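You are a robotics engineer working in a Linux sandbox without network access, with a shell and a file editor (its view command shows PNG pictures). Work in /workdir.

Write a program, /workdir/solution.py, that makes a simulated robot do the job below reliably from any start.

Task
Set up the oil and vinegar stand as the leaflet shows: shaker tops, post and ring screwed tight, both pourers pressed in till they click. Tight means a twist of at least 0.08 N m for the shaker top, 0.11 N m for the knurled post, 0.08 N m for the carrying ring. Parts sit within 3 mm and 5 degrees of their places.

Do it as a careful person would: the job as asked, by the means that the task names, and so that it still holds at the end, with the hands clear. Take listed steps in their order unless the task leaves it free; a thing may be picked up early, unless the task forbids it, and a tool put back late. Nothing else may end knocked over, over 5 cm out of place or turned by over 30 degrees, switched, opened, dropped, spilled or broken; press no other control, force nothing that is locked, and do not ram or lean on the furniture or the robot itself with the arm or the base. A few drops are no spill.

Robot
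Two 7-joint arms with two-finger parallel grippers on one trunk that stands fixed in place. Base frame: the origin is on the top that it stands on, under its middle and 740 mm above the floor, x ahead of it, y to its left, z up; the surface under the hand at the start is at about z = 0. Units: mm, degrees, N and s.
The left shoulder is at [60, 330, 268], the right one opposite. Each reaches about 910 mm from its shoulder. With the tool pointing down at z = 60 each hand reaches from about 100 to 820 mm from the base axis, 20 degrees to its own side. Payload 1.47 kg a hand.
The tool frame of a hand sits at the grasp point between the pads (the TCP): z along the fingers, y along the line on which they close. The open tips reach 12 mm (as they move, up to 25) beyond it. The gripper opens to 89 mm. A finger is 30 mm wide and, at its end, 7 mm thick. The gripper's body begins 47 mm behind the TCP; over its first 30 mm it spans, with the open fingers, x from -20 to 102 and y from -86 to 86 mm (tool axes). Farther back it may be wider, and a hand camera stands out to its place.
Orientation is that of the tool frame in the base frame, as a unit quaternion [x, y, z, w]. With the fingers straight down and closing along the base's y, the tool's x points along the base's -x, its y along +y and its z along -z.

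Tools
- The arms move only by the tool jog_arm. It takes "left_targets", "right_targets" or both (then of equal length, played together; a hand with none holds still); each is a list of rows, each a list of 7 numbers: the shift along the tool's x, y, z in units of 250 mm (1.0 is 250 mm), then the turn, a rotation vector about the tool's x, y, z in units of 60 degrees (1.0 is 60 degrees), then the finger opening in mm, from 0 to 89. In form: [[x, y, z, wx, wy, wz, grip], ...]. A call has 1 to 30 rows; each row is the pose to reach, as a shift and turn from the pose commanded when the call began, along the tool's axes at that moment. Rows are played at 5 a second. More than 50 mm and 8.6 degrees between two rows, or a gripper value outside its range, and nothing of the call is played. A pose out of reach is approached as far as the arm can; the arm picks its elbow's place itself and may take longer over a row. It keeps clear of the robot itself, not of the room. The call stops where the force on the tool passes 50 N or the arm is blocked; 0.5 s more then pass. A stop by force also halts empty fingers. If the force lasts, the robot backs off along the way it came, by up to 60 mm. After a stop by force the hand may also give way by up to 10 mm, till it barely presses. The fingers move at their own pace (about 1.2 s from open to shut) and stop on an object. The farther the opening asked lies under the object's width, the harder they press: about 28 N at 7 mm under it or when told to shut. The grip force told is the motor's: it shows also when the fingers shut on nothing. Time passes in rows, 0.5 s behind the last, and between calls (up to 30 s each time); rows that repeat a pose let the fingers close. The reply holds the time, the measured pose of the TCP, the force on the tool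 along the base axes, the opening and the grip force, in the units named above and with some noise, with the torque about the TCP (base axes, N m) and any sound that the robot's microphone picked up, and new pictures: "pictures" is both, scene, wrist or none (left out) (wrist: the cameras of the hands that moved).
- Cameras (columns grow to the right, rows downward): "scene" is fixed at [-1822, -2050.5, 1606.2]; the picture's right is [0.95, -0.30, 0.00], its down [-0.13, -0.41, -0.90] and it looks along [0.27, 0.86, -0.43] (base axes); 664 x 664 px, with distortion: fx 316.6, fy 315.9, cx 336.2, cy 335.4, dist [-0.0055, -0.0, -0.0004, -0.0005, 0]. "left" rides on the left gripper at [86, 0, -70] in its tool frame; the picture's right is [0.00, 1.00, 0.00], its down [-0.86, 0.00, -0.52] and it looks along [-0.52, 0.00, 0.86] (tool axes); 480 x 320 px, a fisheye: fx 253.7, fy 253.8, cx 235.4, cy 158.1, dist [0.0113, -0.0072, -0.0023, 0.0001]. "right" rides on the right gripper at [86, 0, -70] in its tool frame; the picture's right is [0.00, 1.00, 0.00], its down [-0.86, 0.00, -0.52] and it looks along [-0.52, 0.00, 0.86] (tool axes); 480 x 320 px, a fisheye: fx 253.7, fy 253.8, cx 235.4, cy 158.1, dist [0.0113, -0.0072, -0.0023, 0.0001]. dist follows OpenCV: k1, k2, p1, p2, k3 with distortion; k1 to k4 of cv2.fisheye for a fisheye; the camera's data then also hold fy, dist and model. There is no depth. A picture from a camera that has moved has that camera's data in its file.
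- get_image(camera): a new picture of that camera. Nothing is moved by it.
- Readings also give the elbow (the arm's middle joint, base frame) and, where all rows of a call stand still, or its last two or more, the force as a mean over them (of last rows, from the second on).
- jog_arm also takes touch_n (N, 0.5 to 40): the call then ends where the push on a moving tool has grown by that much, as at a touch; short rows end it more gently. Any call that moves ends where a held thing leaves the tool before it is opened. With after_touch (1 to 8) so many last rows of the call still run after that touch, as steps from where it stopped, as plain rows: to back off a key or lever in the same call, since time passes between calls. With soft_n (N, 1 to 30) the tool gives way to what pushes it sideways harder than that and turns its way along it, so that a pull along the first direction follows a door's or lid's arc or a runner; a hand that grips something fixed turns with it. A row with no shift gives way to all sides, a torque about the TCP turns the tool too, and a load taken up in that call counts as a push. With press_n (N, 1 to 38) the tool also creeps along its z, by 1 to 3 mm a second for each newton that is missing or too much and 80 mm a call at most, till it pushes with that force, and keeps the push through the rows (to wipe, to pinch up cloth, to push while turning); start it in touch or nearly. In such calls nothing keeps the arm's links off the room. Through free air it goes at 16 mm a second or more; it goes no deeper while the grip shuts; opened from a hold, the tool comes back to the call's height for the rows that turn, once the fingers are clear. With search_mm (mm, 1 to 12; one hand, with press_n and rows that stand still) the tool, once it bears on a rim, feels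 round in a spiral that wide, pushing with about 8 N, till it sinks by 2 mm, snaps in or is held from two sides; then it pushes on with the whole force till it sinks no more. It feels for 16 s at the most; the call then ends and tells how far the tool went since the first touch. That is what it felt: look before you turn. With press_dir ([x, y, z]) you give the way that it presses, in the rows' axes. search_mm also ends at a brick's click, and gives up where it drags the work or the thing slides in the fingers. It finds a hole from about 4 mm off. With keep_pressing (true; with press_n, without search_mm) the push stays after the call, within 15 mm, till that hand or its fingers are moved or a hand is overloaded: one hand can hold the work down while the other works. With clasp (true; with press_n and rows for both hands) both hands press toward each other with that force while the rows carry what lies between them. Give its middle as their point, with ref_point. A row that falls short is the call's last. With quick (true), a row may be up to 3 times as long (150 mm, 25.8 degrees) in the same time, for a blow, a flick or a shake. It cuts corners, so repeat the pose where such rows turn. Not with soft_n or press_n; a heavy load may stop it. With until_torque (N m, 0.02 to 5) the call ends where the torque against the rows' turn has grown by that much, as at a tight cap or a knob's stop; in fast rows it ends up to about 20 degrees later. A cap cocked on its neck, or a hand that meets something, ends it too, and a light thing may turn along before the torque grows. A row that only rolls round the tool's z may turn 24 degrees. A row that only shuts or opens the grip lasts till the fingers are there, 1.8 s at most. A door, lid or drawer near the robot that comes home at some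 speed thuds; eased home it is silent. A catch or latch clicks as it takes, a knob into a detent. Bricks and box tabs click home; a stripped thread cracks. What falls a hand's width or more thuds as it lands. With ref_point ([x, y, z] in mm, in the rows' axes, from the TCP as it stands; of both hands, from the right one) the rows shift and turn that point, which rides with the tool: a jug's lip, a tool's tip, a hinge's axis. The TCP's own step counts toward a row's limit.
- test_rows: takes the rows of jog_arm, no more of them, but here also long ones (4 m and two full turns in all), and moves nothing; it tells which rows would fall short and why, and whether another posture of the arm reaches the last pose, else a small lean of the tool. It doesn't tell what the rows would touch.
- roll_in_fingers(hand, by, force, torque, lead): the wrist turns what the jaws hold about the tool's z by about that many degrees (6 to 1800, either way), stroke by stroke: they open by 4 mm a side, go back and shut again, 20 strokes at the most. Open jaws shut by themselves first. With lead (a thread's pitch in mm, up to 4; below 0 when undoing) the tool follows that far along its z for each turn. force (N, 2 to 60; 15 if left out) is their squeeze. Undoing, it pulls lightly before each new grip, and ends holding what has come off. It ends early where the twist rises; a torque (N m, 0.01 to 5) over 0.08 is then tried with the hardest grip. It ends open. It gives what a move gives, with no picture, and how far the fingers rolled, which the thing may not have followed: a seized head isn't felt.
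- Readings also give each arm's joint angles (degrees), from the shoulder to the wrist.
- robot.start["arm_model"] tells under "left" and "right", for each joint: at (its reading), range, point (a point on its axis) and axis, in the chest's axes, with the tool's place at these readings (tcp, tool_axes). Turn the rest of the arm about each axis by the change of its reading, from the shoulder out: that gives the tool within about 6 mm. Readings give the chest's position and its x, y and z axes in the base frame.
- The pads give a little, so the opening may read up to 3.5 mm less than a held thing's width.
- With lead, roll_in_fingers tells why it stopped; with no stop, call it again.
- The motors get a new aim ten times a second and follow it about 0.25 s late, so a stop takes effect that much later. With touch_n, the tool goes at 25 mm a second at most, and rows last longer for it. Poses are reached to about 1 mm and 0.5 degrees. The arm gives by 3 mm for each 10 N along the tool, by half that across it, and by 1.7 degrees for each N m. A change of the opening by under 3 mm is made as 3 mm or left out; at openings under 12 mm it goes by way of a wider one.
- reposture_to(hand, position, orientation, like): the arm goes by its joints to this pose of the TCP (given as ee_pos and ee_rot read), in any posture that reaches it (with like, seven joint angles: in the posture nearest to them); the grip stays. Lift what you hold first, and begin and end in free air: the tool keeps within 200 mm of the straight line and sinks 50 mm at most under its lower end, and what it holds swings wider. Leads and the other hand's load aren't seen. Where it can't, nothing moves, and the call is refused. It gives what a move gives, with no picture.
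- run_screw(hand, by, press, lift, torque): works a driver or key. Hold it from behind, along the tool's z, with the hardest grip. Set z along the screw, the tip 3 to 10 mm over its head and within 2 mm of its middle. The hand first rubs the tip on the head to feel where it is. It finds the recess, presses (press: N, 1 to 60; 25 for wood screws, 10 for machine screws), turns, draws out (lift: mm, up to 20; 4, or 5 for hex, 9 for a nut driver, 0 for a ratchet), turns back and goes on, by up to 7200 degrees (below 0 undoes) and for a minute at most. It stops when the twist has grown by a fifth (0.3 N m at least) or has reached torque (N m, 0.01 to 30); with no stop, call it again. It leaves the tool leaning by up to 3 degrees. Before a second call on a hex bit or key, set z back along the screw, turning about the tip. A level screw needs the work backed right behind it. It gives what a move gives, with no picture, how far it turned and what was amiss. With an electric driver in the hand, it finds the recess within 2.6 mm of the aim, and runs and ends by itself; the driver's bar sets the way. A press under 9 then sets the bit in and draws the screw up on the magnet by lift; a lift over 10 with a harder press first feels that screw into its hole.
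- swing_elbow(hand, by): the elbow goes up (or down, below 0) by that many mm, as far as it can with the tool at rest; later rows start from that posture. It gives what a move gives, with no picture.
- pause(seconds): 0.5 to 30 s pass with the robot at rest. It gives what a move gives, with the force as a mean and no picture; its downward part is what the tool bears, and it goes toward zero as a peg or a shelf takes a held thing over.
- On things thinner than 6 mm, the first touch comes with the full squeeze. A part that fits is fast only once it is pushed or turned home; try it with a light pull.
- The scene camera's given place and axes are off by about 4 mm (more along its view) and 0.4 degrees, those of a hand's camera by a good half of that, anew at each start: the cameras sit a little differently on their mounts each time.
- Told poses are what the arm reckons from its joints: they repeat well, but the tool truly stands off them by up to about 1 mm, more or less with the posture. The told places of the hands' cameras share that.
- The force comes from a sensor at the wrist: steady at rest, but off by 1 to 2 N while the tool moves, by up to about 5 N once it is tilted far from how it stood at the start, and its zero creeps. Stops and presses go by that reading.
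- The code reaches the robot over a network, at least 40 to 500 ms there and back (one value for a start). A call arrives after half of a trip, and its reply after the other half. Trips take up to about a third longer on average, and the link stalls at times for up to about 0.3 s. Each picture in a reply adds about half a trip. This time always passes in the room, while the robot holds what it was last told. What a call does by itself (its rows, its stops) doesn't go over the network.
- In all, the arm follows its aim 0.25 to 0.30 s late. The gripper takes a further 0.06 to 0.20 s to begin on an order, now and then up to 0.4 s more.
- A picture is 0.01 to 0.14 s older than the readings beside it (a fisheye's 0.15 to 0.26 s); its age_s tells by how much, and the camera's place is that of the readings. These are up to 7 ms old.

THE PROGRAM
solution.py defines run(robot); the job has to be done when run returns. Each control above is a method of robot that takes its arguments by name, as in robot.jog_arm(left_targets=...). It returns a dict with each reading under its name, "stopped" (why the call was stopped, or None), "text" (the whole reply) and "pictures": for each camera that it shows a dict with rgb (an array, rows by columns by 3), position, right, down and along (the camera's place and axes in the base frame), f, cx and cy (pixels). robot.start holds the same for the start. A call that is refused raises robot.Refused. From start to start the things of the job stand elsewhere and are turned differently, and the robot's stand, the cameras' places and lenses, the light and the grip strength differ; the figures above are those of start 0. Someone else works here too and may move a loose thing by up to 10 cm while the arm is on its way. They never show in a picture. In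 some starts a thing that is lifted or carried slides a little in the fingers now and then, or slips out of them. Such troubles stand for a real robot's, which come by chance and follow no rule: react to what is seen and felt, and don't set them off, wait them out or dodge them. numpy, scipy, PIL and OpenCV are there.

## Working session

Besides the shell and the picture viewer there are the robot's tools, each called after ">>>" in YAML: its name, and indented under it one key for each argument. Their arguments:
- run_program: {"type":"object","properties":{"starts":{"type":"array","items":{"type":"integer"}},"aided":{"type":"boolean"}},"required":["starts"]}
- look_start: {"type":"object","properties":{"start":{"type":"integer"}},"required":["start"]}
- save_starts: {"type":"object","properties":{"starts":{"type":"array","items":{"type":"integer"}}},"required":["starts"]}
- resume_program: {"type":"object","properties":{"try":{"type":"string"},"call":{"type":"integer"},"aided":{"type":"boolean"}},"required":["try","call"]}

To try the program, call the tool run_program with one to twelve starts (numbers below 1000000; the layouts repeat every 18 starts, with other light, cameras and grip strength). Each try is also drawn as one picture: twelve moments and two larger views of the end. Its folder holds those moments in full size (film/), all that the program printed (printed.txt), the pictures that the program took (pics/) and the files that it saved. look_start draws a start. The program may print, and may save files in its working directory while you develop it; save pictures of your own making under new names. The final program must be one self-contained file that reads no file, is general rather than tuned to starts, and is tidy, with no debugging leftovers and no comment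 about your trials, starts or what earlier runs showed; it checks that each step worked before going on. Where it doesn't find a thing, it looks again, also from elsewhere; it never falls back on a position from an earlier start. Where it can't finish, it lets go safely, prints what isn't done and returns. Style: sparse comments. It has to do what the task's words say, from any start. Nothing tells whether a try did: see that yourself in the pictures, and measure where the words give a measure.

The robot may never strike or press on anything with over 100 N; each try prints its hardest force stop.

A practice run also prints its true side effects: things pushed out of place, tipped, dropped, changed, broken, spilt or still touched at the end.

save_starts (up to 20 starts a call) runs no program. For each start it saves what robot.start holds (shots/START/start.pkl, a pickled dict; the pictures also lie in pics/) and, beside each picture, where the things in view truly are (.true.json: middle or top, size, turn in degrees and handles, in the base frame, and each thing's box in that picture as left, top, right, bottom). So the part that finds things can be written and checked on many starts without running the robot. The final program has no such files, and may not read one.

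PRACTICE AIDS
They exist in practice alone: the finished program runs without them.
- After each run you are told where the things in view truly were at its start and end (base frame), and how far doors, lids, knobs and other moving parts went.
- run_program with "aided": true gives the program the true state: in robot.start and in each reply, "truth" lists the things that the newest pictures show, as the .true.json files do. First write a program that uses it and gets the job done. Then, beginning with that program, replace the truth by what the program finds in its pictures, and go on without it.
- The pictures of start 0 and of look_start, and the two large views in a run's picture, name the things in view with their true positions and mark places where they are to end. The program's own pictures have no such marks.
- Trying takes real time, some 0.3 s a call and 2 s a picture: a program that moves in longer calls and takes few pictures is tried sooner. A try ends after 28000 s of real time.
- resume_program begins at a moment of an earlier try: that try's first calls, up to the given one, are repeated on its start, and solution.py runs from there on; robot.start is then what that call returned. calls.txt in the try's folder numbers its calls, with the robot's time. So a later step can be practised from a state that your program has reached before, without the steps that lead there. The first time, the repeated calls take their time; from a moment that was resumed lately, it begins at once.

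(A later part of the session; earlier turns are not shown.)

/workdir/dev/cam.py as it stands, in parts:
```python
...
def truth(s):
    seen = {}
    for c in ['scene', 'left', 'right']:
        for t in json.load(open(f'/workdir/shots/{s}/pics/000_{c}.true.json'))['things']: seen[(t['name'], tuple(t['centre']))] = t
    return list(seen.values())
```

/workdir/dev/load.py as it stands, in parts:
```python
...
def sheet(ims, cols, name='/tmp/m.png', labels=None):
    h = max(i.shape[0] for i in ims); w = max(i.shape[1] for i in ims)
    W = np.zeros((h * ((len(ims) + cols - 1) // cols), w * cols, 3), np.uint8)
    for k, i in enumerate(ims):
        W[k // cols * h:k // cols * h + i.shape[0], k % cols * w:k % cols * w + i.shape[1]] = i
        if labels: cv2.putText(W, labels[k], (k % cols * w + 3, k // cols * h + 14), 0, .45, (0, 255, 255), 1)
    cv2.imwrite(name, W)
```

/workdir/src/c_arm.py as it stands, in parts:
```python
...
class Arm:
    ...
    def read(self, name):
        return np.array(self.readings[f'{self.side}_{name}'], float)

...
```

```bash
cd /workdir; cat src/c_arm.py src/d_view.py; cat dev/load.py
```

```text
# ---------------------------------------------------------------- arms

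class Arm:
    """One arm's kinematics, with the third joint kept at zero (elbow up), and its jog commands."""

    def __init__(self, robot, side, readings):
        self.robot, self.side, self.readings = robot, side, readings
        model = readings['arm_model'][side]
        chest = at(*readings['chest position'])
        chest[:3, :3] = np.transpose(readings['chest axes'])
        self.zero = np.array(model['at'])
        self.limits = np.array(model['range']) + [4, -4]
        self.limits[5, 0] = 12
        self.limits[6] += [10, -10]
        self.points = apply(chest, np.array(model['point']))
        self.axes = unit(np.array(model['axis']) @ chest[:3, :3].T)
        self.cross = np.cross(np.eye(3), self.axes[:, None])
        tool = at(*model['tcp'])
        tool[:3, :3] = np.transpose(model['tool_axes'])
        self.tool = chest @ tool
        self.base = self.points[0] * [1, 1, 0]
        self.aim, self.grip = self.pose, min(self.width, OPEN)
        self.load = self.in_hand = None

    def read(self, name):
        return np.array(self.readings[f'{self.side}_{name}'], float)

    @property
    def pose(self):
        return frame(self.read('ee_pos'), Rotation.from_quat(self.read('ee_rot')).as_rotvec(degrees=True))

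    @property
    def joints(self):
        return self.read('joint angles')

    @property
    def width(self):
        return float(self.read('width'))

    def forward(self, q):
        """Tool poses, joint points and joint axes for rows of joint angles."""
        a = np.radians(q - self.zero)[:, :, None, None]
        turns = np.eye(3) + np.sin(a) * self.cross + (1 - np.cos(a)) * (self.cross @ self.cross)
        T = np.tile(np.eye(4), (len(q), 1, 1))
        points, axes = np.empty((2, len(q), 7, 3))
        R, t = T[:, :3, :3], T[:, :3, 3]
        for i in range(7):
            points[:, i], axes[:, i] = R @ self.points[i] + t, R @ self.axes[i]
            R[:] = R @ turns[:, i]
            t[:] = points[:, i] - R @ self.points[i]
        return T @ self.tool, points, axes

    def facing(self, points):
        d = points - self.base
        return np.degrees(np.arctan2(d[..., 1], d[..., 0])) * np.sign(self.axes[0, 2])

    def solve(self, poses, seed=None):
        """Joint angles for the poses, and which of the poses are within reach."""
        poses = poses.reshape(-1, 4, 4)
        q = np.zeros((len(poses), 7)) + ([0, 0, 0, 105, 0, 75, 0] if seed is None else seed)
        q[:, 2] = 0
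        if seed is None:
            q[:, 0] = self.facing(poses[:, :3, 3] - 250 * poses[:, :3, 2])
            T, _, axes = self.forward(q)
            D = inv(T) @ poses
            roll = np.degrees(np.arctan2(D[:, 1, 0] - D[:, 0, 1], D[:, 0, 0] + D[:, 1, 1]))
            q[:, 6] = roll * np.sign(np.sum(axes[:, 6] * T[:, :3, 2], 1))
        left = np.arange(len(q))
        for _ in range(25):
            if not len(left):
                break
            T, points, axes = self.forward(q[left])
            miss = np.hstack([(poses[left, :3, 3] - T[:, :3, 3]) / 300, np.radians(turn_of(poses[left] @ inv(T)))])
            J = np.concatenate([np.cross(axes, T[:, None, :3, 3] - points) / 300, axes], 2)
            J[:, 2] = 0
            step = (J @ np.linalg.solve(J.transpose(0, 2, 1) @ J + 2e-3 * np.eye(6), miss[..., None]))[..., 0]
            q[left] += np.degrees(step / np.maximum(1, 2 * np.abs(step).max(1, keepdims=True)))
            left = left[np.abs(miss).max(1) > 5e-4]
        q = (q + 180) % 360 - 180
        ok = self.allows(q)
        ok[left] = False
        return q, ok

    def allows(self, q):
        return ((q > self.limits[:, 0]) & (q < self.limits[:, 1])).all(-1) & (q[..., 3] > 24)

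    def links(self, q):
        """Tool poses, and balls round the upper arm and the forearm."""
        T, points, axes = self.forward(q)
        shoulder, elbow, wrist = points[:, 1], points[:, 3], points[:, 5]
        bend = wrist + axes[:, 4] * np.sum((elbow - wrist) * axes[:, 4], 1, keepdims=True)
        centres = [wrist + (bend - wrist) * k for k in (0, .2, .4, .6, .8, 1)]
        centres += [elbow, points[:, 2], (points[:, 2] + shoulder) / 2, (wrist + T[:, :3, 3] - 247 * T[:, :3, 2]) / 2]
        return T, np.stack(centres, 1), np.array([55, 48, 48, 50, 50, 50, 68, 62, 68, 52.])

    def balls(self, q, opening, load=None):
        T, centres, radii = self.links(q)
        hand = hand_balls(opening) if load is None else np.vstack([hand_balls(opening), load])
        return np.hstack([centres, apply(T, hand[:, :3])]), np.r_[radii, hand[:, 3]]

    def load_balls(self):
        if self.load is None:
            return None
        balls = self.load.balls()
        return np.c_[apply(self.in_hand, balls[:, :3]), balls[:, 3]]

    def call(self, tool, **options):
        try:
            reply = getattr(self.robot, tool)(**options)
        except self.robot.Refused as refusal:
            raise Trouble(f'{tool} was refused: {refusal}')
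        self.readings.update(reply)
        return reply

    def jog(self, poses, hold=0, **options):
        """Plays the poses as rows. Returns the reply; only a stop that the options ask for is no trouble."""
        D = inv(self.aim) @ poses
        rows = np.c_[D[:, :3, 3] / 250, turn_of(D) / 60, np.full(len(D), self.grip)].tolist()
        reply = self.call('jog_arm', pictures='none', **{f'{self.side}_targets': rows + rows[-1:] * hold}, **options)
        short = any('out of reach' in key for key in reply)
        self.aim = self.pose if reply['stopped'] or short or 'press_n' in options else poses[-1]
        if reply['stopped'] and not ('asked' in reply['stopped'] or 'press_n' in options) or short:
            raise Trouble(reply['stopped'] or 'out of reach')
        return reply

    def follow(self, poses, hold=0, **options):
        for start in range(0, len(poses), 26):
            reply = self.jog(poses[start:start + 26], hold if start + 26 >= len(poses) else 0, **options)
            if reply['stopped']:
                break
        return reply

    def straight(self, pose, step=25, hold=0, **options):
        return self.follow(between(self.aim, pose, step, 5), hold, **options)

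        self.grip = float(np.clip(opening, 0, OPEN))
        return self.jog(self.aim[None])

    def repose(self, q):
        pose = self.forward(q[None])[0][0]
        reply = self.call('reposture_to', hand=self.side, position=pose[:3, 3].tolist(), like=q.tolist(),
                          orientation=Rotation.from_matrix(pose[:3, :3]).as_quat().tolist())
        self.aim = self.pose if reply['stopped'] else pose
        if reply['stopped']:
            raise Trouble(reply['stopped'])


# ---------------------------------------------------------------- pictures

class View:
    """One fisheye picture, with the camera's pose."""

    def __init__(self, picture, correction=np.eye(4)):
        told = at(*picture['position'])
        told[:3, :3] = Rotation.from_matrix(np.transpose([picture[k] for k in ('right', 'down', 'along')])).as_matrix()
        self.pose = told @ correction
        self.focal, self.centre = np.array([picture['f'], picture['fy']]), np.array([picture['cx'], picture['cy']])
        self.lens = np.r_[picture['dist'][::-1], 1]
        self.image = cv2.GaussianBlur(np.asarray(picture['rgb'], np.float32), (0, 0), .6)
        self.blockers = []

    @property
    def eye(self):
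        return self.pose[:3, 3]

    def project(self, points):
        p = (points - self.eye) @ self.pose[:3, :3]
        r = np.hypot(p[..., 0], p[..., 1]) + 1e-9
        angle = np.arctan2(r, p[..., 2])
        bent = angle * np.polyval(self.lens, np.minimum(angle, 1.2) ** 2)
        return p[..., :2] * (bent / r)[..., None] * self.focal + self.centre

    def inside(self, uv, border=3):
        size = np.array(self.image.shape[1::-1]) - 1
        return ((uv > border) & (uv < size - border)).all(-1) & (length((uv - self.centre) / self.focal) < 1.04)

    def sample(self, image, uv):
        uv = uv.astype(np.float32)
        return cv2.remap(image, uv[..., 0], uv[..., 1], cv2.INTER_LINEAR, borderMode=cv2.BORDER_REPLICATE)

    def visible_edges(self, thing, others):
        spacing = max(1.5, length(thing.middle - self.eye) / 80)
        edges = thing.edges(apply(inv(thing.pose), self.eye[None])[0], spacing)
        world = apply(thing.pose, edges[:, :3])
        keep = self.inside(self.project(world))
        for blocker in [thing, *self.blockers, *others]:
            keep[keep] = ~blocker.hides(world[keep], self.eye)
        return edges[keep]

    def across_edges(self, pose, edges, reach):
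        """Where the edge points fall, their outward normals, and the contrast at half-pixel steps along these."""
        points, tangents, outward, tints = np.hsplit(edges, 4)
        uv, ahead, out = self.project(apply(pose, np.stack([points, points + .2 * tangents, points + .2 * outward])))
        normals = unit(ahead - uv) @ [[0, 1], [-1, 0]]
        normals *= np.sign(np.sum(normals * (out - uv), 1, keepdims=True))
        offsets = np.arange(-reach - .5, reach + .75, .5)
        colours = self.sample(self.image, uv[:, None] + offsets[:, None] * normals[:, None])
        drop = colours[:, :-2] - colours[:, 2:]
        return uv, normals, np.where(tints.any(1)[:, None], np.sum(drop * tints[:, None], -1).clip(0), length(drop))


def nearest_edge(contrast):
    """Offset in pixels and contrast of the best peak near the middle of each row."""
    n, size = contrast.shape
    offsets = (np.arange(size) - size // 2) / 2
    peak = np.zeros((n, size))
    middle = contrast[:, 1:-1]
    peak[:, 1:-1] = middle * ((middle >= contrast[:, :-2]) & (middle > contrast[:, 2:]))
    best = np.clip(np.argmax(np.sqrt(peak) * np.exp(-offsets ** 2 / 4), 1), 1, size - 2)
    a, b, c = (contrast[np.arange(n), best + k] for k in (-1, 0, 1))
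    return offsets[best] + np.clip((c - a) / (4 * (2 * b - a - c) + 1e-6), -.3, .3), peak[np.arange(n), best]


def fit(thing, views, sigma, pivot=None, others=()):
    """Moves the thing, by shifts and turns of about sigma in the pivot's axes, till its edges meet the pictures'.
    Returns the share of its visible edges that found one."""
    pivot = at(*thing.middle) if pivot is None else pivot
    start, sigma, move = inv(pivot) @ thing.pose, np.array(sigma, float), np.zeros(6)

    def posed(moves):
        return pivot @ frame(moves[..., :3] * sigma[:3], moves[..., 3:] * sigma[3:]) @ start

    def measure(reach):
        slopes, contrasts = [], []
        for view, edges in seen:
            uv, normals, contrast = view.across_edges(thing.pose, edges, reach)
            shifted = view.project(apply(posed(move + .01 * np.eye(6)), edges[:, :3]))
            slopes.append(np.sum((shifted - uv) * normals, -1).T / .01)
            contrasts.append(contrast)
        return np.vstack(slopes), np.vstack(contrasts)

    for spread in (1.1, .3):
        seen = [(view, edges) for view in views if len(edges := view.visible_edges(thing, others))]
        if sum(len(edges) for _, edges in seen) < 12:
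            return 0.
        slopes, contrast = measure(40)
        some = RNG.permutation(len(slopes))[:350]
        slopes, contrast = slopes[some] * spread, contrast[some] / (contrast[some] + 20)
        scale, best = np.sqrt(np.mean(np.sum(slopes ** 2, 1))), np.zeros((1, 6))
        for share in (1, .35, .12):
            blur = np.clip(.5 * share * scale, 1, 5)
            score = cv2.GaussianBlur(contrast, (0, 1), blur) - .7 * cv2.GaussianBlur(contrast, (0, 1), 3 * blur + 4)
            trials = np.vstack([best, best[RNG.integers(len(best), size=1200)] + share * RNG.normal(size=(1200, 6))])
            columns = np.clip(np.rint(2 * trials @ slopes.T + 80).astype(int), 0, 160)
            merit = score[np.arange(len(slopes)), columns].mean(1) - .001 * np.sum((move + spread * trials) ** 2, 1)
            best = trials[np.argsort(-merit)[:10]]
        move = move + spread * best[0]
        thing.pose = posed(move)
    for _ in range(4):
        slopes, contrast = measure(3)
        offset, strength = nearest_edge(contrast)
        weight = strength / (strength + 15) / (1 + (offset / .6) ** 2) ** 2
        weighted = slopes.T * weight
        move = move + np.linalg.solve(weighted @ slopes + np.eye(6), weighted @ offset - move)
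        thing.pose = posed(move)
    return float(np.mean((np.abs(offset) < 1) & (strength > 7)))


import glob, pickle, json, time, sys, os
for _f in sorted(glob.glob('/workdir/src/*.py')): exec(compile(open(_f).read(), _f, 'exec'))
np.set_printoptions(precision=2, suppress=True, linewidth=200)
def overlay(view, things, others=(), s=4, crop=None, gamma=.7, pad=14, rot=True):
    im = (255 * (np.clip(view.image, 0, 255) / 255) ** gamma).astype(np.uint8)[..., ::-1]
    im = cv2.resize(im, None, fx=s, fy=s, interpolation=cv2.INTER_CUBIC); allp = []
    for t in things:
        P = view.visible_edges(t, [o for o in others if o is not t])
        if not len(P): continue
        uv, n, c = view.across_edges(t.pose, P, 3); off, st = nearest_edge(c); allp.append(uv)
        for p, o, k in zip(uv, off, st):
            cv2.circle(im, tuple(np.rint((p + .5) * s - .5).astype(int).tolist()), 1, (0, 255, 0) if abs(o) < 1 and k > 7 else (0, 0, 255), -1)
    if crop and allp:
        uv = np.vstack(allp); c = (uv.min(0) + uv.max(0)) / 2; h = max((uv.max(0) - uv.min(0)) / 2) + pad
        M = np.array([[crop / (2 * h * s), 0, -(c[0] - h) * crop / (2 * h)], [0, crop / (2 * h * s), -(c[1] - h) * crop / (2 * h)]])
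        im = cv2.warpAffine(im, M, (crop, crop))
    elif crop: im = cv2.resize(im, (crop, crop))
    return np.ascontiguousarray(im[::-1, ::-1]) if rot else im
def sheet(ims, cols, name='/tmp/m.png', labels=None):
    h = max(i.shape[0] for i in ims); w = max(i.shape[1] for i in ims)
    W = np.zeros((h * ((len(ims) + cols - 1) // cols), w * cols, 3), np.uint8)
    for k, i in enumerate(ims):
        W[k // cols * h:k // cols * h + i.shape[0], k % cols * w:k % cols * w + i.shape[1]] = i
        if labels: cv2.putText(W, labels[k], (k % cols * w + 3, k // cols * h + 14), 0, .45, (0, 255, 255), 1)
    cv2.imwrite(name, W)
```

```bash
cd /workdir; cat dev/joint.py dev/dims3.py dev/cam.py; ls shots/0 shots/0/pics; cat shots/0/pics/*scene*.true.json | head -120
```

```text
exec(open('/workdir/dev/load.py').read())
def pic(run, n): return pickle.load(open(f'/workdir/runs/{run}_start3/{n}.pkl', 'rb'))
def fingers(w=89):
    t = tip_reach(w); return [slab(-17, 17, k * w / 2 - k, k * (w / 2 + 15), t - 60, t + 1) for k in (1, -1)] + [slab(-25, 25, k * 40, k * 90, -120, -25) for k in (1, -1)]
def tcp(p): T = at(*p['tcp'][0]); T[:3, :3] = p['tcp'][1]; return T
def joint(D, sig, scenes, iters=8, tol=(2, 2, 1.2, 1, .7, .6, .6, .6)):
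    """scenes: (view, told pose, camkey, fn(D)->thing, others)"""
    keys = list(sig); x0 = np.array([D[k] for k in keys], float); S = np.array([sig[k] for k in keys], float)
    def setup(v, told, ck, fn, d):
        v.pose = told @ frame([d[ck + k] for k in 'xyz'], [d[ck + k] for k in 'abc']); return fn(d)
    for it in range(iters):
        A = np.diag(1 / S ** 2); b = (x0 - np.array([D[k] for k in keys])) / S ** 2; res = []
        for v, told, ck, fn, others in scenes:
            t = setup(v, told, ck, fn, D); eye = apply(inv(t.pose), v.eye[None])[0]
            sp = max(1.5, length(t.middle - v.eye) / 110) * 1.0137
            E = t.edges(eye, sp); P = E[:, :3]; W = apply(t.pose, P); keep = v.inside(v.project(W))
            for o in [t, *v.blockers, *others]: keep[keep] = ~o.hides(W[keep], v.eye)
            if keep.sum() < 5: continue
            uv, n, c = v.across_edges(t.pose, E[keep], 3); off, st = nearest_edge(c)
            J = np.zeros((keep.sum(), len(keys)))
            for j, k in enumerate(keys):
                t2 = setup(v, told, ck, fn, {**D, k: D[k] + 1e-4})
                P2 = P if np.array_equal(t2.solids, t.solids) and t2.hoop == t.hoop else t2.edges(eye, sp)[:, :3]
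                if len(P2) == len(P): J[:, j] = np.sum((v.project(apply(t2.pose, P2[keep])) - uv) * n, 1) / 1e-4
            setup(v, told, ck, fn, D)
            w = st / (st + 15) / (1 + (off / tol[min(it, len(tol) - 1)]) ** 2) ** 2
            A += (J.T * w) @ J; b += (J.T * w) @ off; res.append(np.median(np.abs(off[st > 10])) if (st > 10).any() else 9)
        dx = np.linalg.solve(A, b)
        for k, d in zip(keys, dx): D[k] += d
    sd = np.sqrt(np.diag(np.linalg.inv(A)))
    print(' '.join(f'{k}={D[k]:.2f}({s:.2f})' for k, s in zip(keys, sd))); print(np.array(res))
def scene(p, ck, fn, others=(), w=89):
    v = View(p); v.blockers = [Thing('hand', fingers(w), tcp(p))]; return (v, v.pose.copy(), ck, fn, others)
exec(open('/workdir/dev/joint.py').read())
C = pickle.load(open('/tmp/D.pkl', 'rb')); C = {k: v for k, v in C.items() if k[1:2] == '_'}
D = dict(xa=15, xb=15, yi=44.5, yo=51.5, tip=12., z0=0., yi2=45.5, yo2=56, xa2=15, xb2=15); D.update(C)
def mkfn(p):
    return lambda d: Thing('f', [s for k in (1, -1) for s in (slab(-d['xb'], d['xa'], k * d['yi'], k * d['yo'], -22, d['tip'], DARK), slab(-d['xb2'], d['xa2'], k * d['yi2'], k * d['yo2'], -22, d['z0'], DARK))], tcp(p))
sc = []
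for n, c in (('pl0', 'l'), ('pl1', 'l'), ('pl4', 'l'), ('pour', 'r'), ('pour2', 'r'), ('ring', 'r')):
    p = pic('017', n); s = scene(p, c + '_', mkfn(p)); s[0].blockers = []; sc.append(s)
    print(inv(tcp(p)) @ s[1])if n in('pl0','pour') else 0
joint(D, {k: 2 for k in D if k not in C}, sc)
ims = []
for s in (sc[1], sc[3]):
    im = overlay(s[0], [s[3](D)], s=6, gamma=.45)
    ims += [im[:800, 400:1100], im[:800, 1830:2530]]
sheet(ims, 2)
import numpy as np, cv2, json, pickle
def axes(p): return np.array([p['right'], p['down'], p['along']], float).T
def proj(p, P):
    X = (np.asarray(P, float) - p['position']) @ axes(p)
    r = np.hypot(X[..., 0], X[..., 1]) + 1e-9
    t = np.arctan2(r, X[..., 2]); k = p['dist']; t2 = t * t
    if p.get('model') == 'fisheye':
        td = t * (1 + t2 * (k[0] + t2 * (k[1] + t2 * (k[2] + t2 * k[3]))))
        td = np.where(t > 1.3, 10, td)
    else:
        q = np.tan(np.minimum(t, 1.4)); td = q * (1 + k[0] * q * q + k[1] * q**4)
    return np.stack([p['f'] * td * X[..., 0] / r + p['cx'], p['fy'] * td * X[..., 1] / r + p['cy']], -1)
def ray(p, uv):
    uv = np.asarray(uv, float)
    x = (uv[..., 0] - p['cx']) / p['f']; y = (uv[..., 1] - p['cy']) / p['fy']
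    td = np.hypot(x, y) + 1e-12; t = td.copy(); k = p['dist']
    for _ in range(8):
        t2 = t * t
        t = td / (1 + t2 * (k[0] + t2 * (k[1] + t2 * (k[2] + t2 * k[3]))))
    return np.stack([np.sin(t) * x / td, np.sin(t) * y / td, np.cos(t)], -1) @ axes(p).T
def hit(p, uv, z):
    d = ray(p, uv); return p['position'] + d * ((z - p['position'][2]) / d[..., 2])[..., None]
def truth(s):
    seen = {}
    for c in ['scene', 'left', 'right']:
        for t in json.load(open(f'/workdir/shots/{s}/pics/000_{c}.true.json'))['things']: seen[(t['name'], tuple(t['centre']))] = t
    return list(seen.values())
shots/0:
pics
start.pkl

shots/0/pics:
000_left.json
000_left.png
000_left.true.json
000_right.json
000_right.png
000_right.true.json
000_scene.json
000_scene.png
000_scene.true.json
{"time_s": 0.0, "things": [{"name": "salt shaker", "centre": [272.0, 148.0, 29.0], "size": [34.0, 34.0, 57.0], "yaw": -31.0, "tilt": 0, "foot_top_z": [0.0, 57.0], "box": [470, 358, 474, 364]}, {"name": "pepper shaker", "centre": [229.0, -221.0, 29.0], "size": [34.0, 34.0, 57.0], "yaw": 173.0, "tilt": 0, "foot_top_z": [0.0, 57.0]}, {"name": "oil bottle", "centre": [418.0, 136.0, 58.0], "size": [46.0, 46.0, 116.0], "yaw": -130.0, "tilt": 0, "foot_top_z": [0.0, 116.0], "box": [482, 351, 489, 362]}, {"name": "vinegar bottle", "centre": [149.0, 120.0, 58.0], "size": [46.0, 46.0, 116.0], "yaw": -165.0, "tilt": 0, "foot_top_z": [0.0, 116.0], "box": [461, 356, 467, 364]}, {"name": "shaker top", "centre": [257.0, -326.0, 9.0], "size": [33.0, 33.0, 17.0], "yaw": 134.0, "tilt": 0, "foot_top_z": [0.0, 17.0]}, {"name": "shaker top", "centre": [180.0, -341.0, 9.0], "size": [33.0, 33.0, 17.0], "yaw": -79.0, "tilt": 0, "foot_top_z": [0.0, 17.0]}, {"name": "knurled post", "centre": [368.0, -246.0, 75.0], "size":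 [20.0, 20.0, 140.0], "yaw": -91.0, "tilt": 0, "foot_top_z": [5.0, 145.0], "box": [509, 369, 514, 382]}, {"name": "carrying ring", "centre": [440.0, -21.0, 7.0], "size": [43.0, 18.0, 57.0], "yaw": -56.0, "tilt": 98, "foot_top_z": [-6.0, 20.0]}, {"name": "pourer", "centre": [125.0, -161.0, 11.0], "size": [22.0, 22.0, 62.0], "yaw": 48.0, "tilt": 90, "foot_top_z": [0.0, 22.0]}, {"name": "leaflet", "centre": [635.0, -140.0, 133.0], "size": [420.0, 193.0, 265.0], "yaw": -100.0, "tilt": 0, "foot_top_z": [0.0, 265.0], "box": [501, 338, 554, 385]}, {"name": "marble plinth", "centre": [305.0, -50.0, 20.0], "size": [200.0, 140.0, 40.0], "yaw": -90.0, "tilt": 0, "foot_top_z": [0.0, 40.0], "box": [475, 364, 503, 378]}]}
```

View /workdir/start0/pics/000_scene.png

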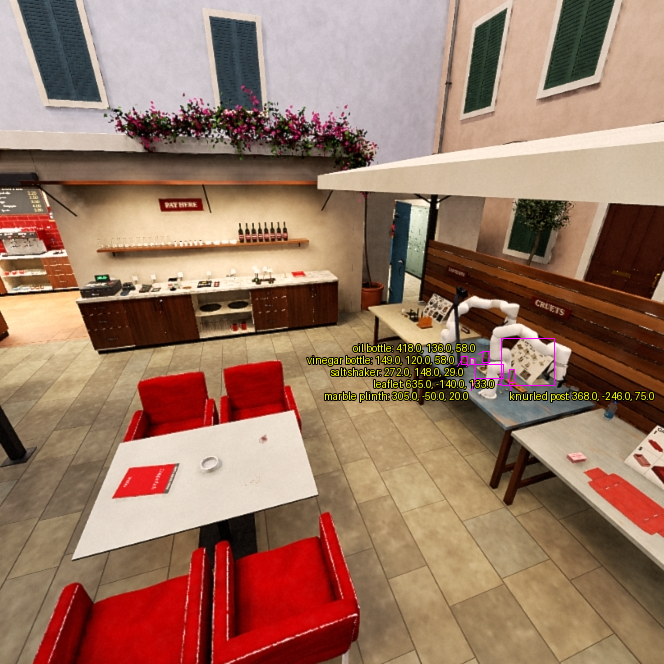

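View /workdir/start0/pics/000_left.png

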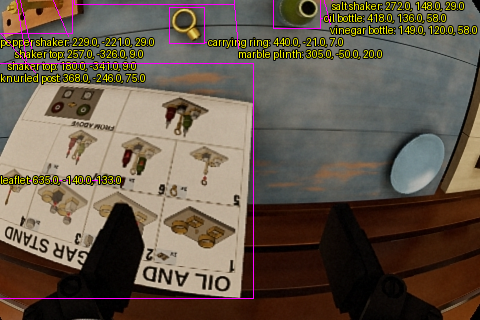

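```bash
cd /workdir; cat > /tmp/t.py <<'E'
exec(open('dev/cam.py').read())
for s in range(18):
    T = truth(s); print(s, ' | '.join(f"{t['name'][:4]+t['name'].split()[-1][:3]} {t['centre'][0]:.0f},{t['centre'][1]:.0f} {t['yaw']:.0f}" for t in T))
E
python /tmp/t.py; ls runs/003_start3 runs/003_start3/pics | head -60; ls runs/017_start3 | head -60; cat dev/base.py dev/ex.py
```

```text
0 saltsha 272,148 -31 | peppsha 229,-221 173 | oil bot 418,136 -130 | vinebot 149,120 -165 | shaktop 257,-326 134 | shaktop 180,-341 -79 | knurpos 368,-246 -91 | carrrin 440,-21 -56 | pourpou 125,-161 48 | leaflea 635,-140 -100 | marbpli 305,-50 -90
1 saltsha 241,56 -151 | peppsha 199,108 -60 | oil bot 27,148 -20 | vinebot 143,48 -103 | shaktop 366,-253 -34 | shaktop 669,-63 92 | knurpos 495,-181 -54 | carrrin 208,-196 -142 | pourpou 430,-17 -145 | pourpou 395,-336 12 | leaflea 474,191 -51 | fittblo 530,-229 -54 | marbpli 322,-102 -45
2 saltsha 464,-151 -47 | peppsha 757,67 -20 | oil bot 603,94 79 | vinebot 772,-163 92 | shaktop 320,112 26 | shaktop 95,143 -91 | knurpos 267,-93 -172 | carrrin 488,142 97 | pourpou 287,-6 161 | pourpou 232,11 95 | marbpli 450,-5 -180 | leaflea 516,-364 -178 | fittblo 208,-101 -172
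3 saltsha 440,-34 135 | peppsha 413,78 157 | oil bot 339,270 158 | vinebot 395,381 -55 | shaktop 126,-165 -25 | shaktop 212,-271 -120 | knurpos 358,-142 -94 | carrrin 172,-12 73 | pourpou 542,-191 -102 | pourpou 210,-130 128 | fittblo 353,-202 -94 | marbpli 305,50 -90 | leaflea 636,133 -92
4 saltsha 126,-180 -56 | peppsha 248,88 19 | oil bot 264,231 -8 | vinebot 118,135 -6 | shaktop 123,3 1 | shaktop 512,-113 52 | knurpos 403,-184 -45 | carrrin 378,-11 94 | pourpou 368,-299 -77 | pourpou 624,-311 -46 | leaflea 550,81 -50 | fittblo 446,-226 -45 | marbpli 251,-102 -45
5 saltsha 232,-69 56 | peppsha 184,147 -42 | oil bot 300,33 63 | vinebot 164,-44 142 | shaktop 504,-87 79 | shaktop 315,-281 -86 | knurpos 546,-206 -29 | carrrin 537,-409 -136 | pourpou 449,-266 -35 | pourpou 683,-408 81 | leaflea 626,13 -44 | marbpli 357,-138 -45 | fittblo 599,-235 -29
6 saltsha 97,-135 -69 | peppsha 227,134 38 | oil bot 145,26 18 | vinebot 372,33 -17 | shaktop 200,-208 -53 | shaktop 525,-121 -27 | knurpos 427,-236 -44 | carrrin 371,-319 155 | pourpou 605,-236 30 | pourpou 670,-324 146 | leaflea 497,158 -48 | marbpli 322,-103 -45 | fittblo 470,-278 -44
7 saltsha 92,-86 29 | peppsha 277,121 132 | oil bot 386,30 -44 | vinebot 52,106 43 | shaktop 139,-131 121 | shaktop 184,-194 24 | knurpos 394,-156 -54 | carrrin 527,-49 -97 | pourpou 268,-263 -170 | pourpou 442,-14 -48 | leaflea 383,239 -42 | fittblo 430,-204 -54 | marbpli 251,-32 -45
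8 saltsha 199,226 98 | peppsha 171,-161 32 | oil bot 77,-105 -68 | vinebot 101,138 40 | shaktop 394,13 -156 | shaktop 544,-281 -104 | knurpos 415,-117 -45 | carrrin 333,-223 -67 | pourpou 485,-94 -42 | pourpou 416,-201 -37 | leaflea 545,126 -58 | fittblo 457,-159 -45 | marbpli 251,-32 -45
9 saltsha 285,72 -176 | peppsha 263,-248 -161 | oil bot 78,80 -126 | vinebot 439,-7 26 | shaktop 185,-172 -144 | shaktop 481,-475 1 | knurpos 509,-219 -45 | carrrin 413,-378 -17 | pourpou 673,-133 -68 | pourpou 575,-449 -42 | leaflea 532,175 -55 | marbpli 357,-138 -45 | fittblo 552,-262 -45
10 saltsha 380,238 57 | peppsha 378,174 -9 | oil bot 182,106 -152 | vinebot 455,-26 -63 | shaktop 183,-311 -91 | shaktop 386,-230 155 | knurpos 290,-259 -86 | carrrin 160,-128 -135 | pourpou 491,-430 135 | pourpou 438,-123 -177 | leaflea 620,-136 -93 | marbpli 305,-50 -90 | fittblo 294,-319 -86 | wategla 695,-570 -65
11 saltsha 127,136 157 | peppsha 72,63 -20 | oil bot 79,-131 11 | vinebot 159,243 97 | shaktop 523,-286 39 | shaktop 282,-245 -124 | knurpos 403,-113 -45 | carrrin 182,-162 18 | pourpou 393,-319 -139 | pourpou 317,66 -91 | leaflea 541,104 -43 | fittblo 446,-155 -45 | marbpli 251,-32 -45
12 saltsha 267,-314 -101 | peppsha 196,253 16 | oil bot 166,-34 -40 | vinebot 207,113 -10 | shaktop 696,-230 -12 | shaktop 348,-350 -36 | knurpos 478,-174 -47 | carrrin 446,-424 39 | pourpou 428,-241 -156 | pourpou 514,-83 105 | leaflea 524,125 -47 | marbpli 322,-102 -45 | fittblo 519,-218 -47
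13 saltsha 71,-115 -7 | peppsha 142,210 162 | oil bot 262,123 99 | shaktop 250,-260 142 | shaktop 442,-91 167 | knurpos 368,-148 -45 | carrrin 305,17 -70 | pourpou 497,-317 -149 | pourpou 526,-223 -51 | leaflea 459,169 -48 | wategla 859,-159 -20 | fittblo 410,-191 -45 | marbpli 216,-67 -45 | ouzobot 1064,-364 -95
14 saltsha 107,3 -96 | peppsha 185,-148 60 | oil bot 340,135 91 | vinebot 214,-40 88 | shaktop 343,-356 94 | shaktop 711,-308 141 | knurpos 530,-285 -42 | carrrin 489,-313 35 | pourpou 401,-459 62 | pourpou 657,-461 -128 | leaflea 692,-7 -38 | marbpli 392,-173 -45 | fittblo 574,-326 -42
15 saltsha 278,133 -73 | peppsha 100,32 1 | oil bot 425,17 117 | vinebot 218,215 102 | shaktop 459,-298 122 | shaktop 349,-181 13 | knurpos 395,-121 -43 | carrrin 617,-215 -145 | pourpou 534,-127 -5 | leaflea 435,273 -56 | fittblo 439,-161 -43 | marbpli 251,-32 -45
16 saltsha 804,-127 159 | peppsha 750,-2 -121 | oil bot 574,184 34 | vinebot 631,-97 -83 | shaktop 506,138 175 | shaktop 285,-181 -38 | knurpos 269,-56 -179 | carrrin 529,-140 77 | pourpou 252,78 -40 | pourpou 443,-174 -1 | leaflea 559,-318 179 | marbpli 450,-5 -180 | fittblo 209,-57 -179
17 saltsha 143,-167 -116 | peppsha 358,21 -27 | oil bot 387,-48 -53 | vinebot 126,42 34 | shaktop 544,-220 -61 | shaktop 451,-133 172 | knurpos 438,-219 -45 | carrrin 569,-425 -87 | pourpou 314,-351 -97 | pourpou 425,-392 118 | fittblo 481,-262 -45 | leaflea 468,128 -48 | marbpli 286,-138 -45 | wategla 930,-230 -20
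runs/003_start3:
calls.txt
film
film.png
pics
printed.txt
solution.py

runs/003_start3/pics:
000_left.json
000_left.png
000_right.json
000_right.png
000_scene.json
000_scene.png
001_left.json
001_left.png
005_left.json
005_left.png
008_left.json
008_left.png
010_left.json
010_left.png
012_left.json
012_left.png
014_left.json
014_left.png
017_left.json
017_left.png
019_left.json
019_left.png
021_left.json
021_left.png
023_left.json
023_left.png
026_left.json
026_left.png
calls.txt
film
film.png
mast1.pkl
mast1.png
mast2.pkl
mast2.png
oil.pkl
oil.png
pics
pl0.pkl
pl0.png
pl1.pkl
pl1.png
pl2.pkl
pl2.png
pl4.pkl
pl4.png
post.pkl
post.png
post2.pkl
post2.png
pour.pkl
pour.png
pour2.pkl
pour2.png
printed.txt
ring.pkl
ring.png
salt.pkl
salt.png
solution.py
top.pkl
top.png
vin.pkl
vin.png
import numpy as np, cv2, time, pickle
from scipy.spatial.transform import Rotation as Rot
np.set_printoptions(precision=2, suppress=True, linewidth=200)
CAM_P = np.array([86., 0, -70])
def unit(v):
    v = np.asarray(v, float); return v / np.linalg.norm(v)
def Rz(a): return Rot.from_euler('z', a, degrees=True).as_matrix()
def Ry(a): return Rot.from_euler('y', a, degrees=True).as_matrix()
def Rx(a): return Rot.from_euler('x', a, degrees=True).as_matrix()
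DOWN = np.diag([-1., 1, -1])
def down(yaw, pitch=0):
    return Rz(yaw) @ DOWN @ Ry(pitch)
class Bot:
    def __init__(s, robot):
        s.r = robot; s.last = robot.start; s.grip = {h: robot.start[h + '_width'] for h in ('left', 'right')}
        s.grip = {h: 89. if g > 86 else g for h, g in s.grip.items()}
        s.n = 0
    def pose(s, h):
        return np.array(s.last[h + '_ee_pos'], float), Rot.from_quat(s.last[h + '_ee_rot']).as_matrix()
    def call(s, name, **kw):
        r = getattr(s.r, name)(**kw)
        if 'left_ee_pos' in r or 'right_ee_pos' in r:
            s.last = {**s.last, **r}
        s.n += 1
        return r
    def move(s, h, p=None, R=None, grip=None, step=45., astep=8., verbose=True, hold=0, **kw):
        p0, R0 = s.pose(h)
        p = p0 if p is None else np.asarray(p, float); R = R0 if R is None else R
        if grip is not None: s.grip[h] = float(grip)
        while True:
            p0, R0 = s.pose(h)
            d = R0.T @ (p - p0); w = Rot.from_matrix(R0.T @ R).as_rotvec(degrees=True)
            n = max(1, int(np.ceil(max(np.linalg.norm(d) / step, np.linalg.norm(w) / astep))))
            m = min(n, 30 - hold)
            rows = [[*(d * k / n / 250), *(w * k / n / 60), s.grip[h]] for k in range(1, m + 1)]
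            rows += [rows[-1]] * hold
            r = s.call('jog_arm', **{h + '_targets': [[float(x) for x in a] for a in rows]}, **{'pictures': 'none', **kw})
            if m == n or r['stopped']: break
        p1, R1 = s.pose(h)
        if verbose:
            print('move', h, p, '->', p1, 'err', np.round(np.linalg.norm(p1 - p), 1), np.round(np.degrees(Rot.from_matrix(R1.T @ R).magnitude()), 1), 'q', s.last[h + '_joint angles'], 'w', s.last[h + '_width'], 'F', s.last[h + '_wrist_force'], r['stopped'], 't', r['clock'])
        return r
    def pic(s, h):
        r = s.call('get_image', camera=h)
        return r['pictures'][h]
    def look(s, h, target, dist, az, el, **kw):
        """camera looks at target from the given distance; az: heading of the view, el: pitch below horizontal"""
        R = down(az, -(90 - el - 31.1))
        along = R @ np.array([-0.5165, 0, 0.8564])
        c = np.asarray(target, float) - along * dist
        s.move(h, c - R @ CAM_P, R, **kw)
        return s.pic(h)
class X(Bot):
    def __init__(s, robot):
        super().__init__(robot)
        s.K = {h: Kin(ST3, h) for h in ('left', 'right')}
        s.cmd = {h: s.pose(h) for h in ('left', 'right')}
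    def rep(s, h, tag, r):
        L = s.last
        extra = {k: v for k, v in r.items() if not k.startswith(('left_', 'right_', 'chest', 'left joints', 'right joints')) and k not in ('text', 'pictures', 'truth', 'clock', 'stopped') and not k.startswith('stopped')}
        R = s.pose(h)[1]
        print(s.n, tag, L[h + '_ee_pos'], 'z', np.round(R[:, 2], 3), 'yaw %.1f' % np.degrees(np.arctan2(-R[0, 1], R[1, 1])), 'w', L[h + '_width'], L[h + '_finger_force'], 'F', L[h + '_wrist_force'], 'T', L[h + '_wrist_torque'], (r['stopped'] or '')[:110], extra or '', 'q', np.round(L[h + '_joint angles']).astype(int), 't', L['clock'])
    def rp(s, h, p, R):
        q, ok = s.K[h].solve(p, R)
        r = s.call('reposture_to', hand=h, position=list(map(float, p)), orientation=list(Rot.from_matrix(R).as_quat()), like=list(q[0]))
        s.cmd[h] = (np.array(p, float), R); s.rep(h, 'rp', r)
    def go(s, h, p=None, R=None, grip=None, step=40., astep=8., hold=0, d=None, tag='go', **kw):
        p0, R0 = s.cmd[h]
        p = p0 if p is None else np.asarray(p, float); R = R0 if R is None else R
        if d is not None: p = p + d
        if grip is not None: s.grip[h] = float(grip)
        dd = R0.T @ (p - p0); w = Rot.from_matrix(R0.T @ R).as_rotvec(degrees=True)
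        n = max(1, int(np.ceil(max(np.linalg.norm(dd) / step, np.linalg.norm(w) / astep))))
        rows = [[*(dd * k / n / 250), *(w * k / n / 60), s.grip[h]] for k in range(1, n + 1)]
        rows += [rows[-1]] * hold
        r = s.call('jog_arm', **{h + '_targets': [[float(x) for x in a] for a in rows]}, **{'pictures': 'none', **kw})
        s.cmd[h] = s.pose(h) if r['stopped'] or 'press_n' in kw or 'soft_n' in kw else (p, R)
        s.rep(h, tag, r)
        return r
    def roll(s, h, **kw):
        r = s.call('roll_in_fingers', hand=h, **kw); s.cmd[h] = s.pose(h); s.grip[h] = s.last[h + '_width']; s.rep(h, 'roll %s' % kw, r); return r
    def snap(s, h, name, show=()):
        r = s.call('get_image', camera=h); p = r['pictures'][h]
        p['tcp'] = s.pose(h)
        pickle.dump(p, open(name + '.pkl', 'wb')); cv2.imwrite(name + '.png', p['rgb'][..., ::-1])
        for t in r.get('truth', []):
            if any(k in t['name'] for k in show): print('   ', name, t['name'], t['centre'], t['yaw'], t['tilt'], t['foot_top_z'])
    def see(s, h, target, dist, az, el):
        R = down(az, -(90 - el - 31.1))
        c = np.asarray(target, float) - R @ np.array([-0.5165, 0, 0.8564]) * dist
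        return c - R @ CAM_P, R
ST3 = pickle.load(open('/workdir/shots/3/start.pkl', 'rb'))
def lying(az, tilt):
    """part frame: z along its axis, y level, x upward-ish"""
    z = np.array([np.cos(np.radians(az)) * np.sin(np.radians(tilt)), np.sin(np.radians(az)) * np.sin(np.radians(tilt)), np.cos(np.radians(tilt))])
    y = unit(np.cross(z, [0, 0, 1])); return np.stack([np.cross(y, z), y, z], 1)
def tipd(w): return 12 + np.sqrt(55**2 - (35.465 - (89 - w) / 2)**2) - 42.04
```

```bash
cd /workdir; cat > /tmp/t.py <<'E'
exec(open('dev/load.py').read())
fs = sorted(glob.glob('runs/003_start3/pics/*_left.png'))[1:7]
ims = [cv2.imread(f)[::-1, ::-1] for f in fs] + [cv2.imread(f'runs/017_start3/{n}.png')[::-1, ::-1] for n in ('pl0','post','pour','ring','top','salt')]
sheet(ims, 3)
E
python /tmp/t.py
```

```text
(no output)
```

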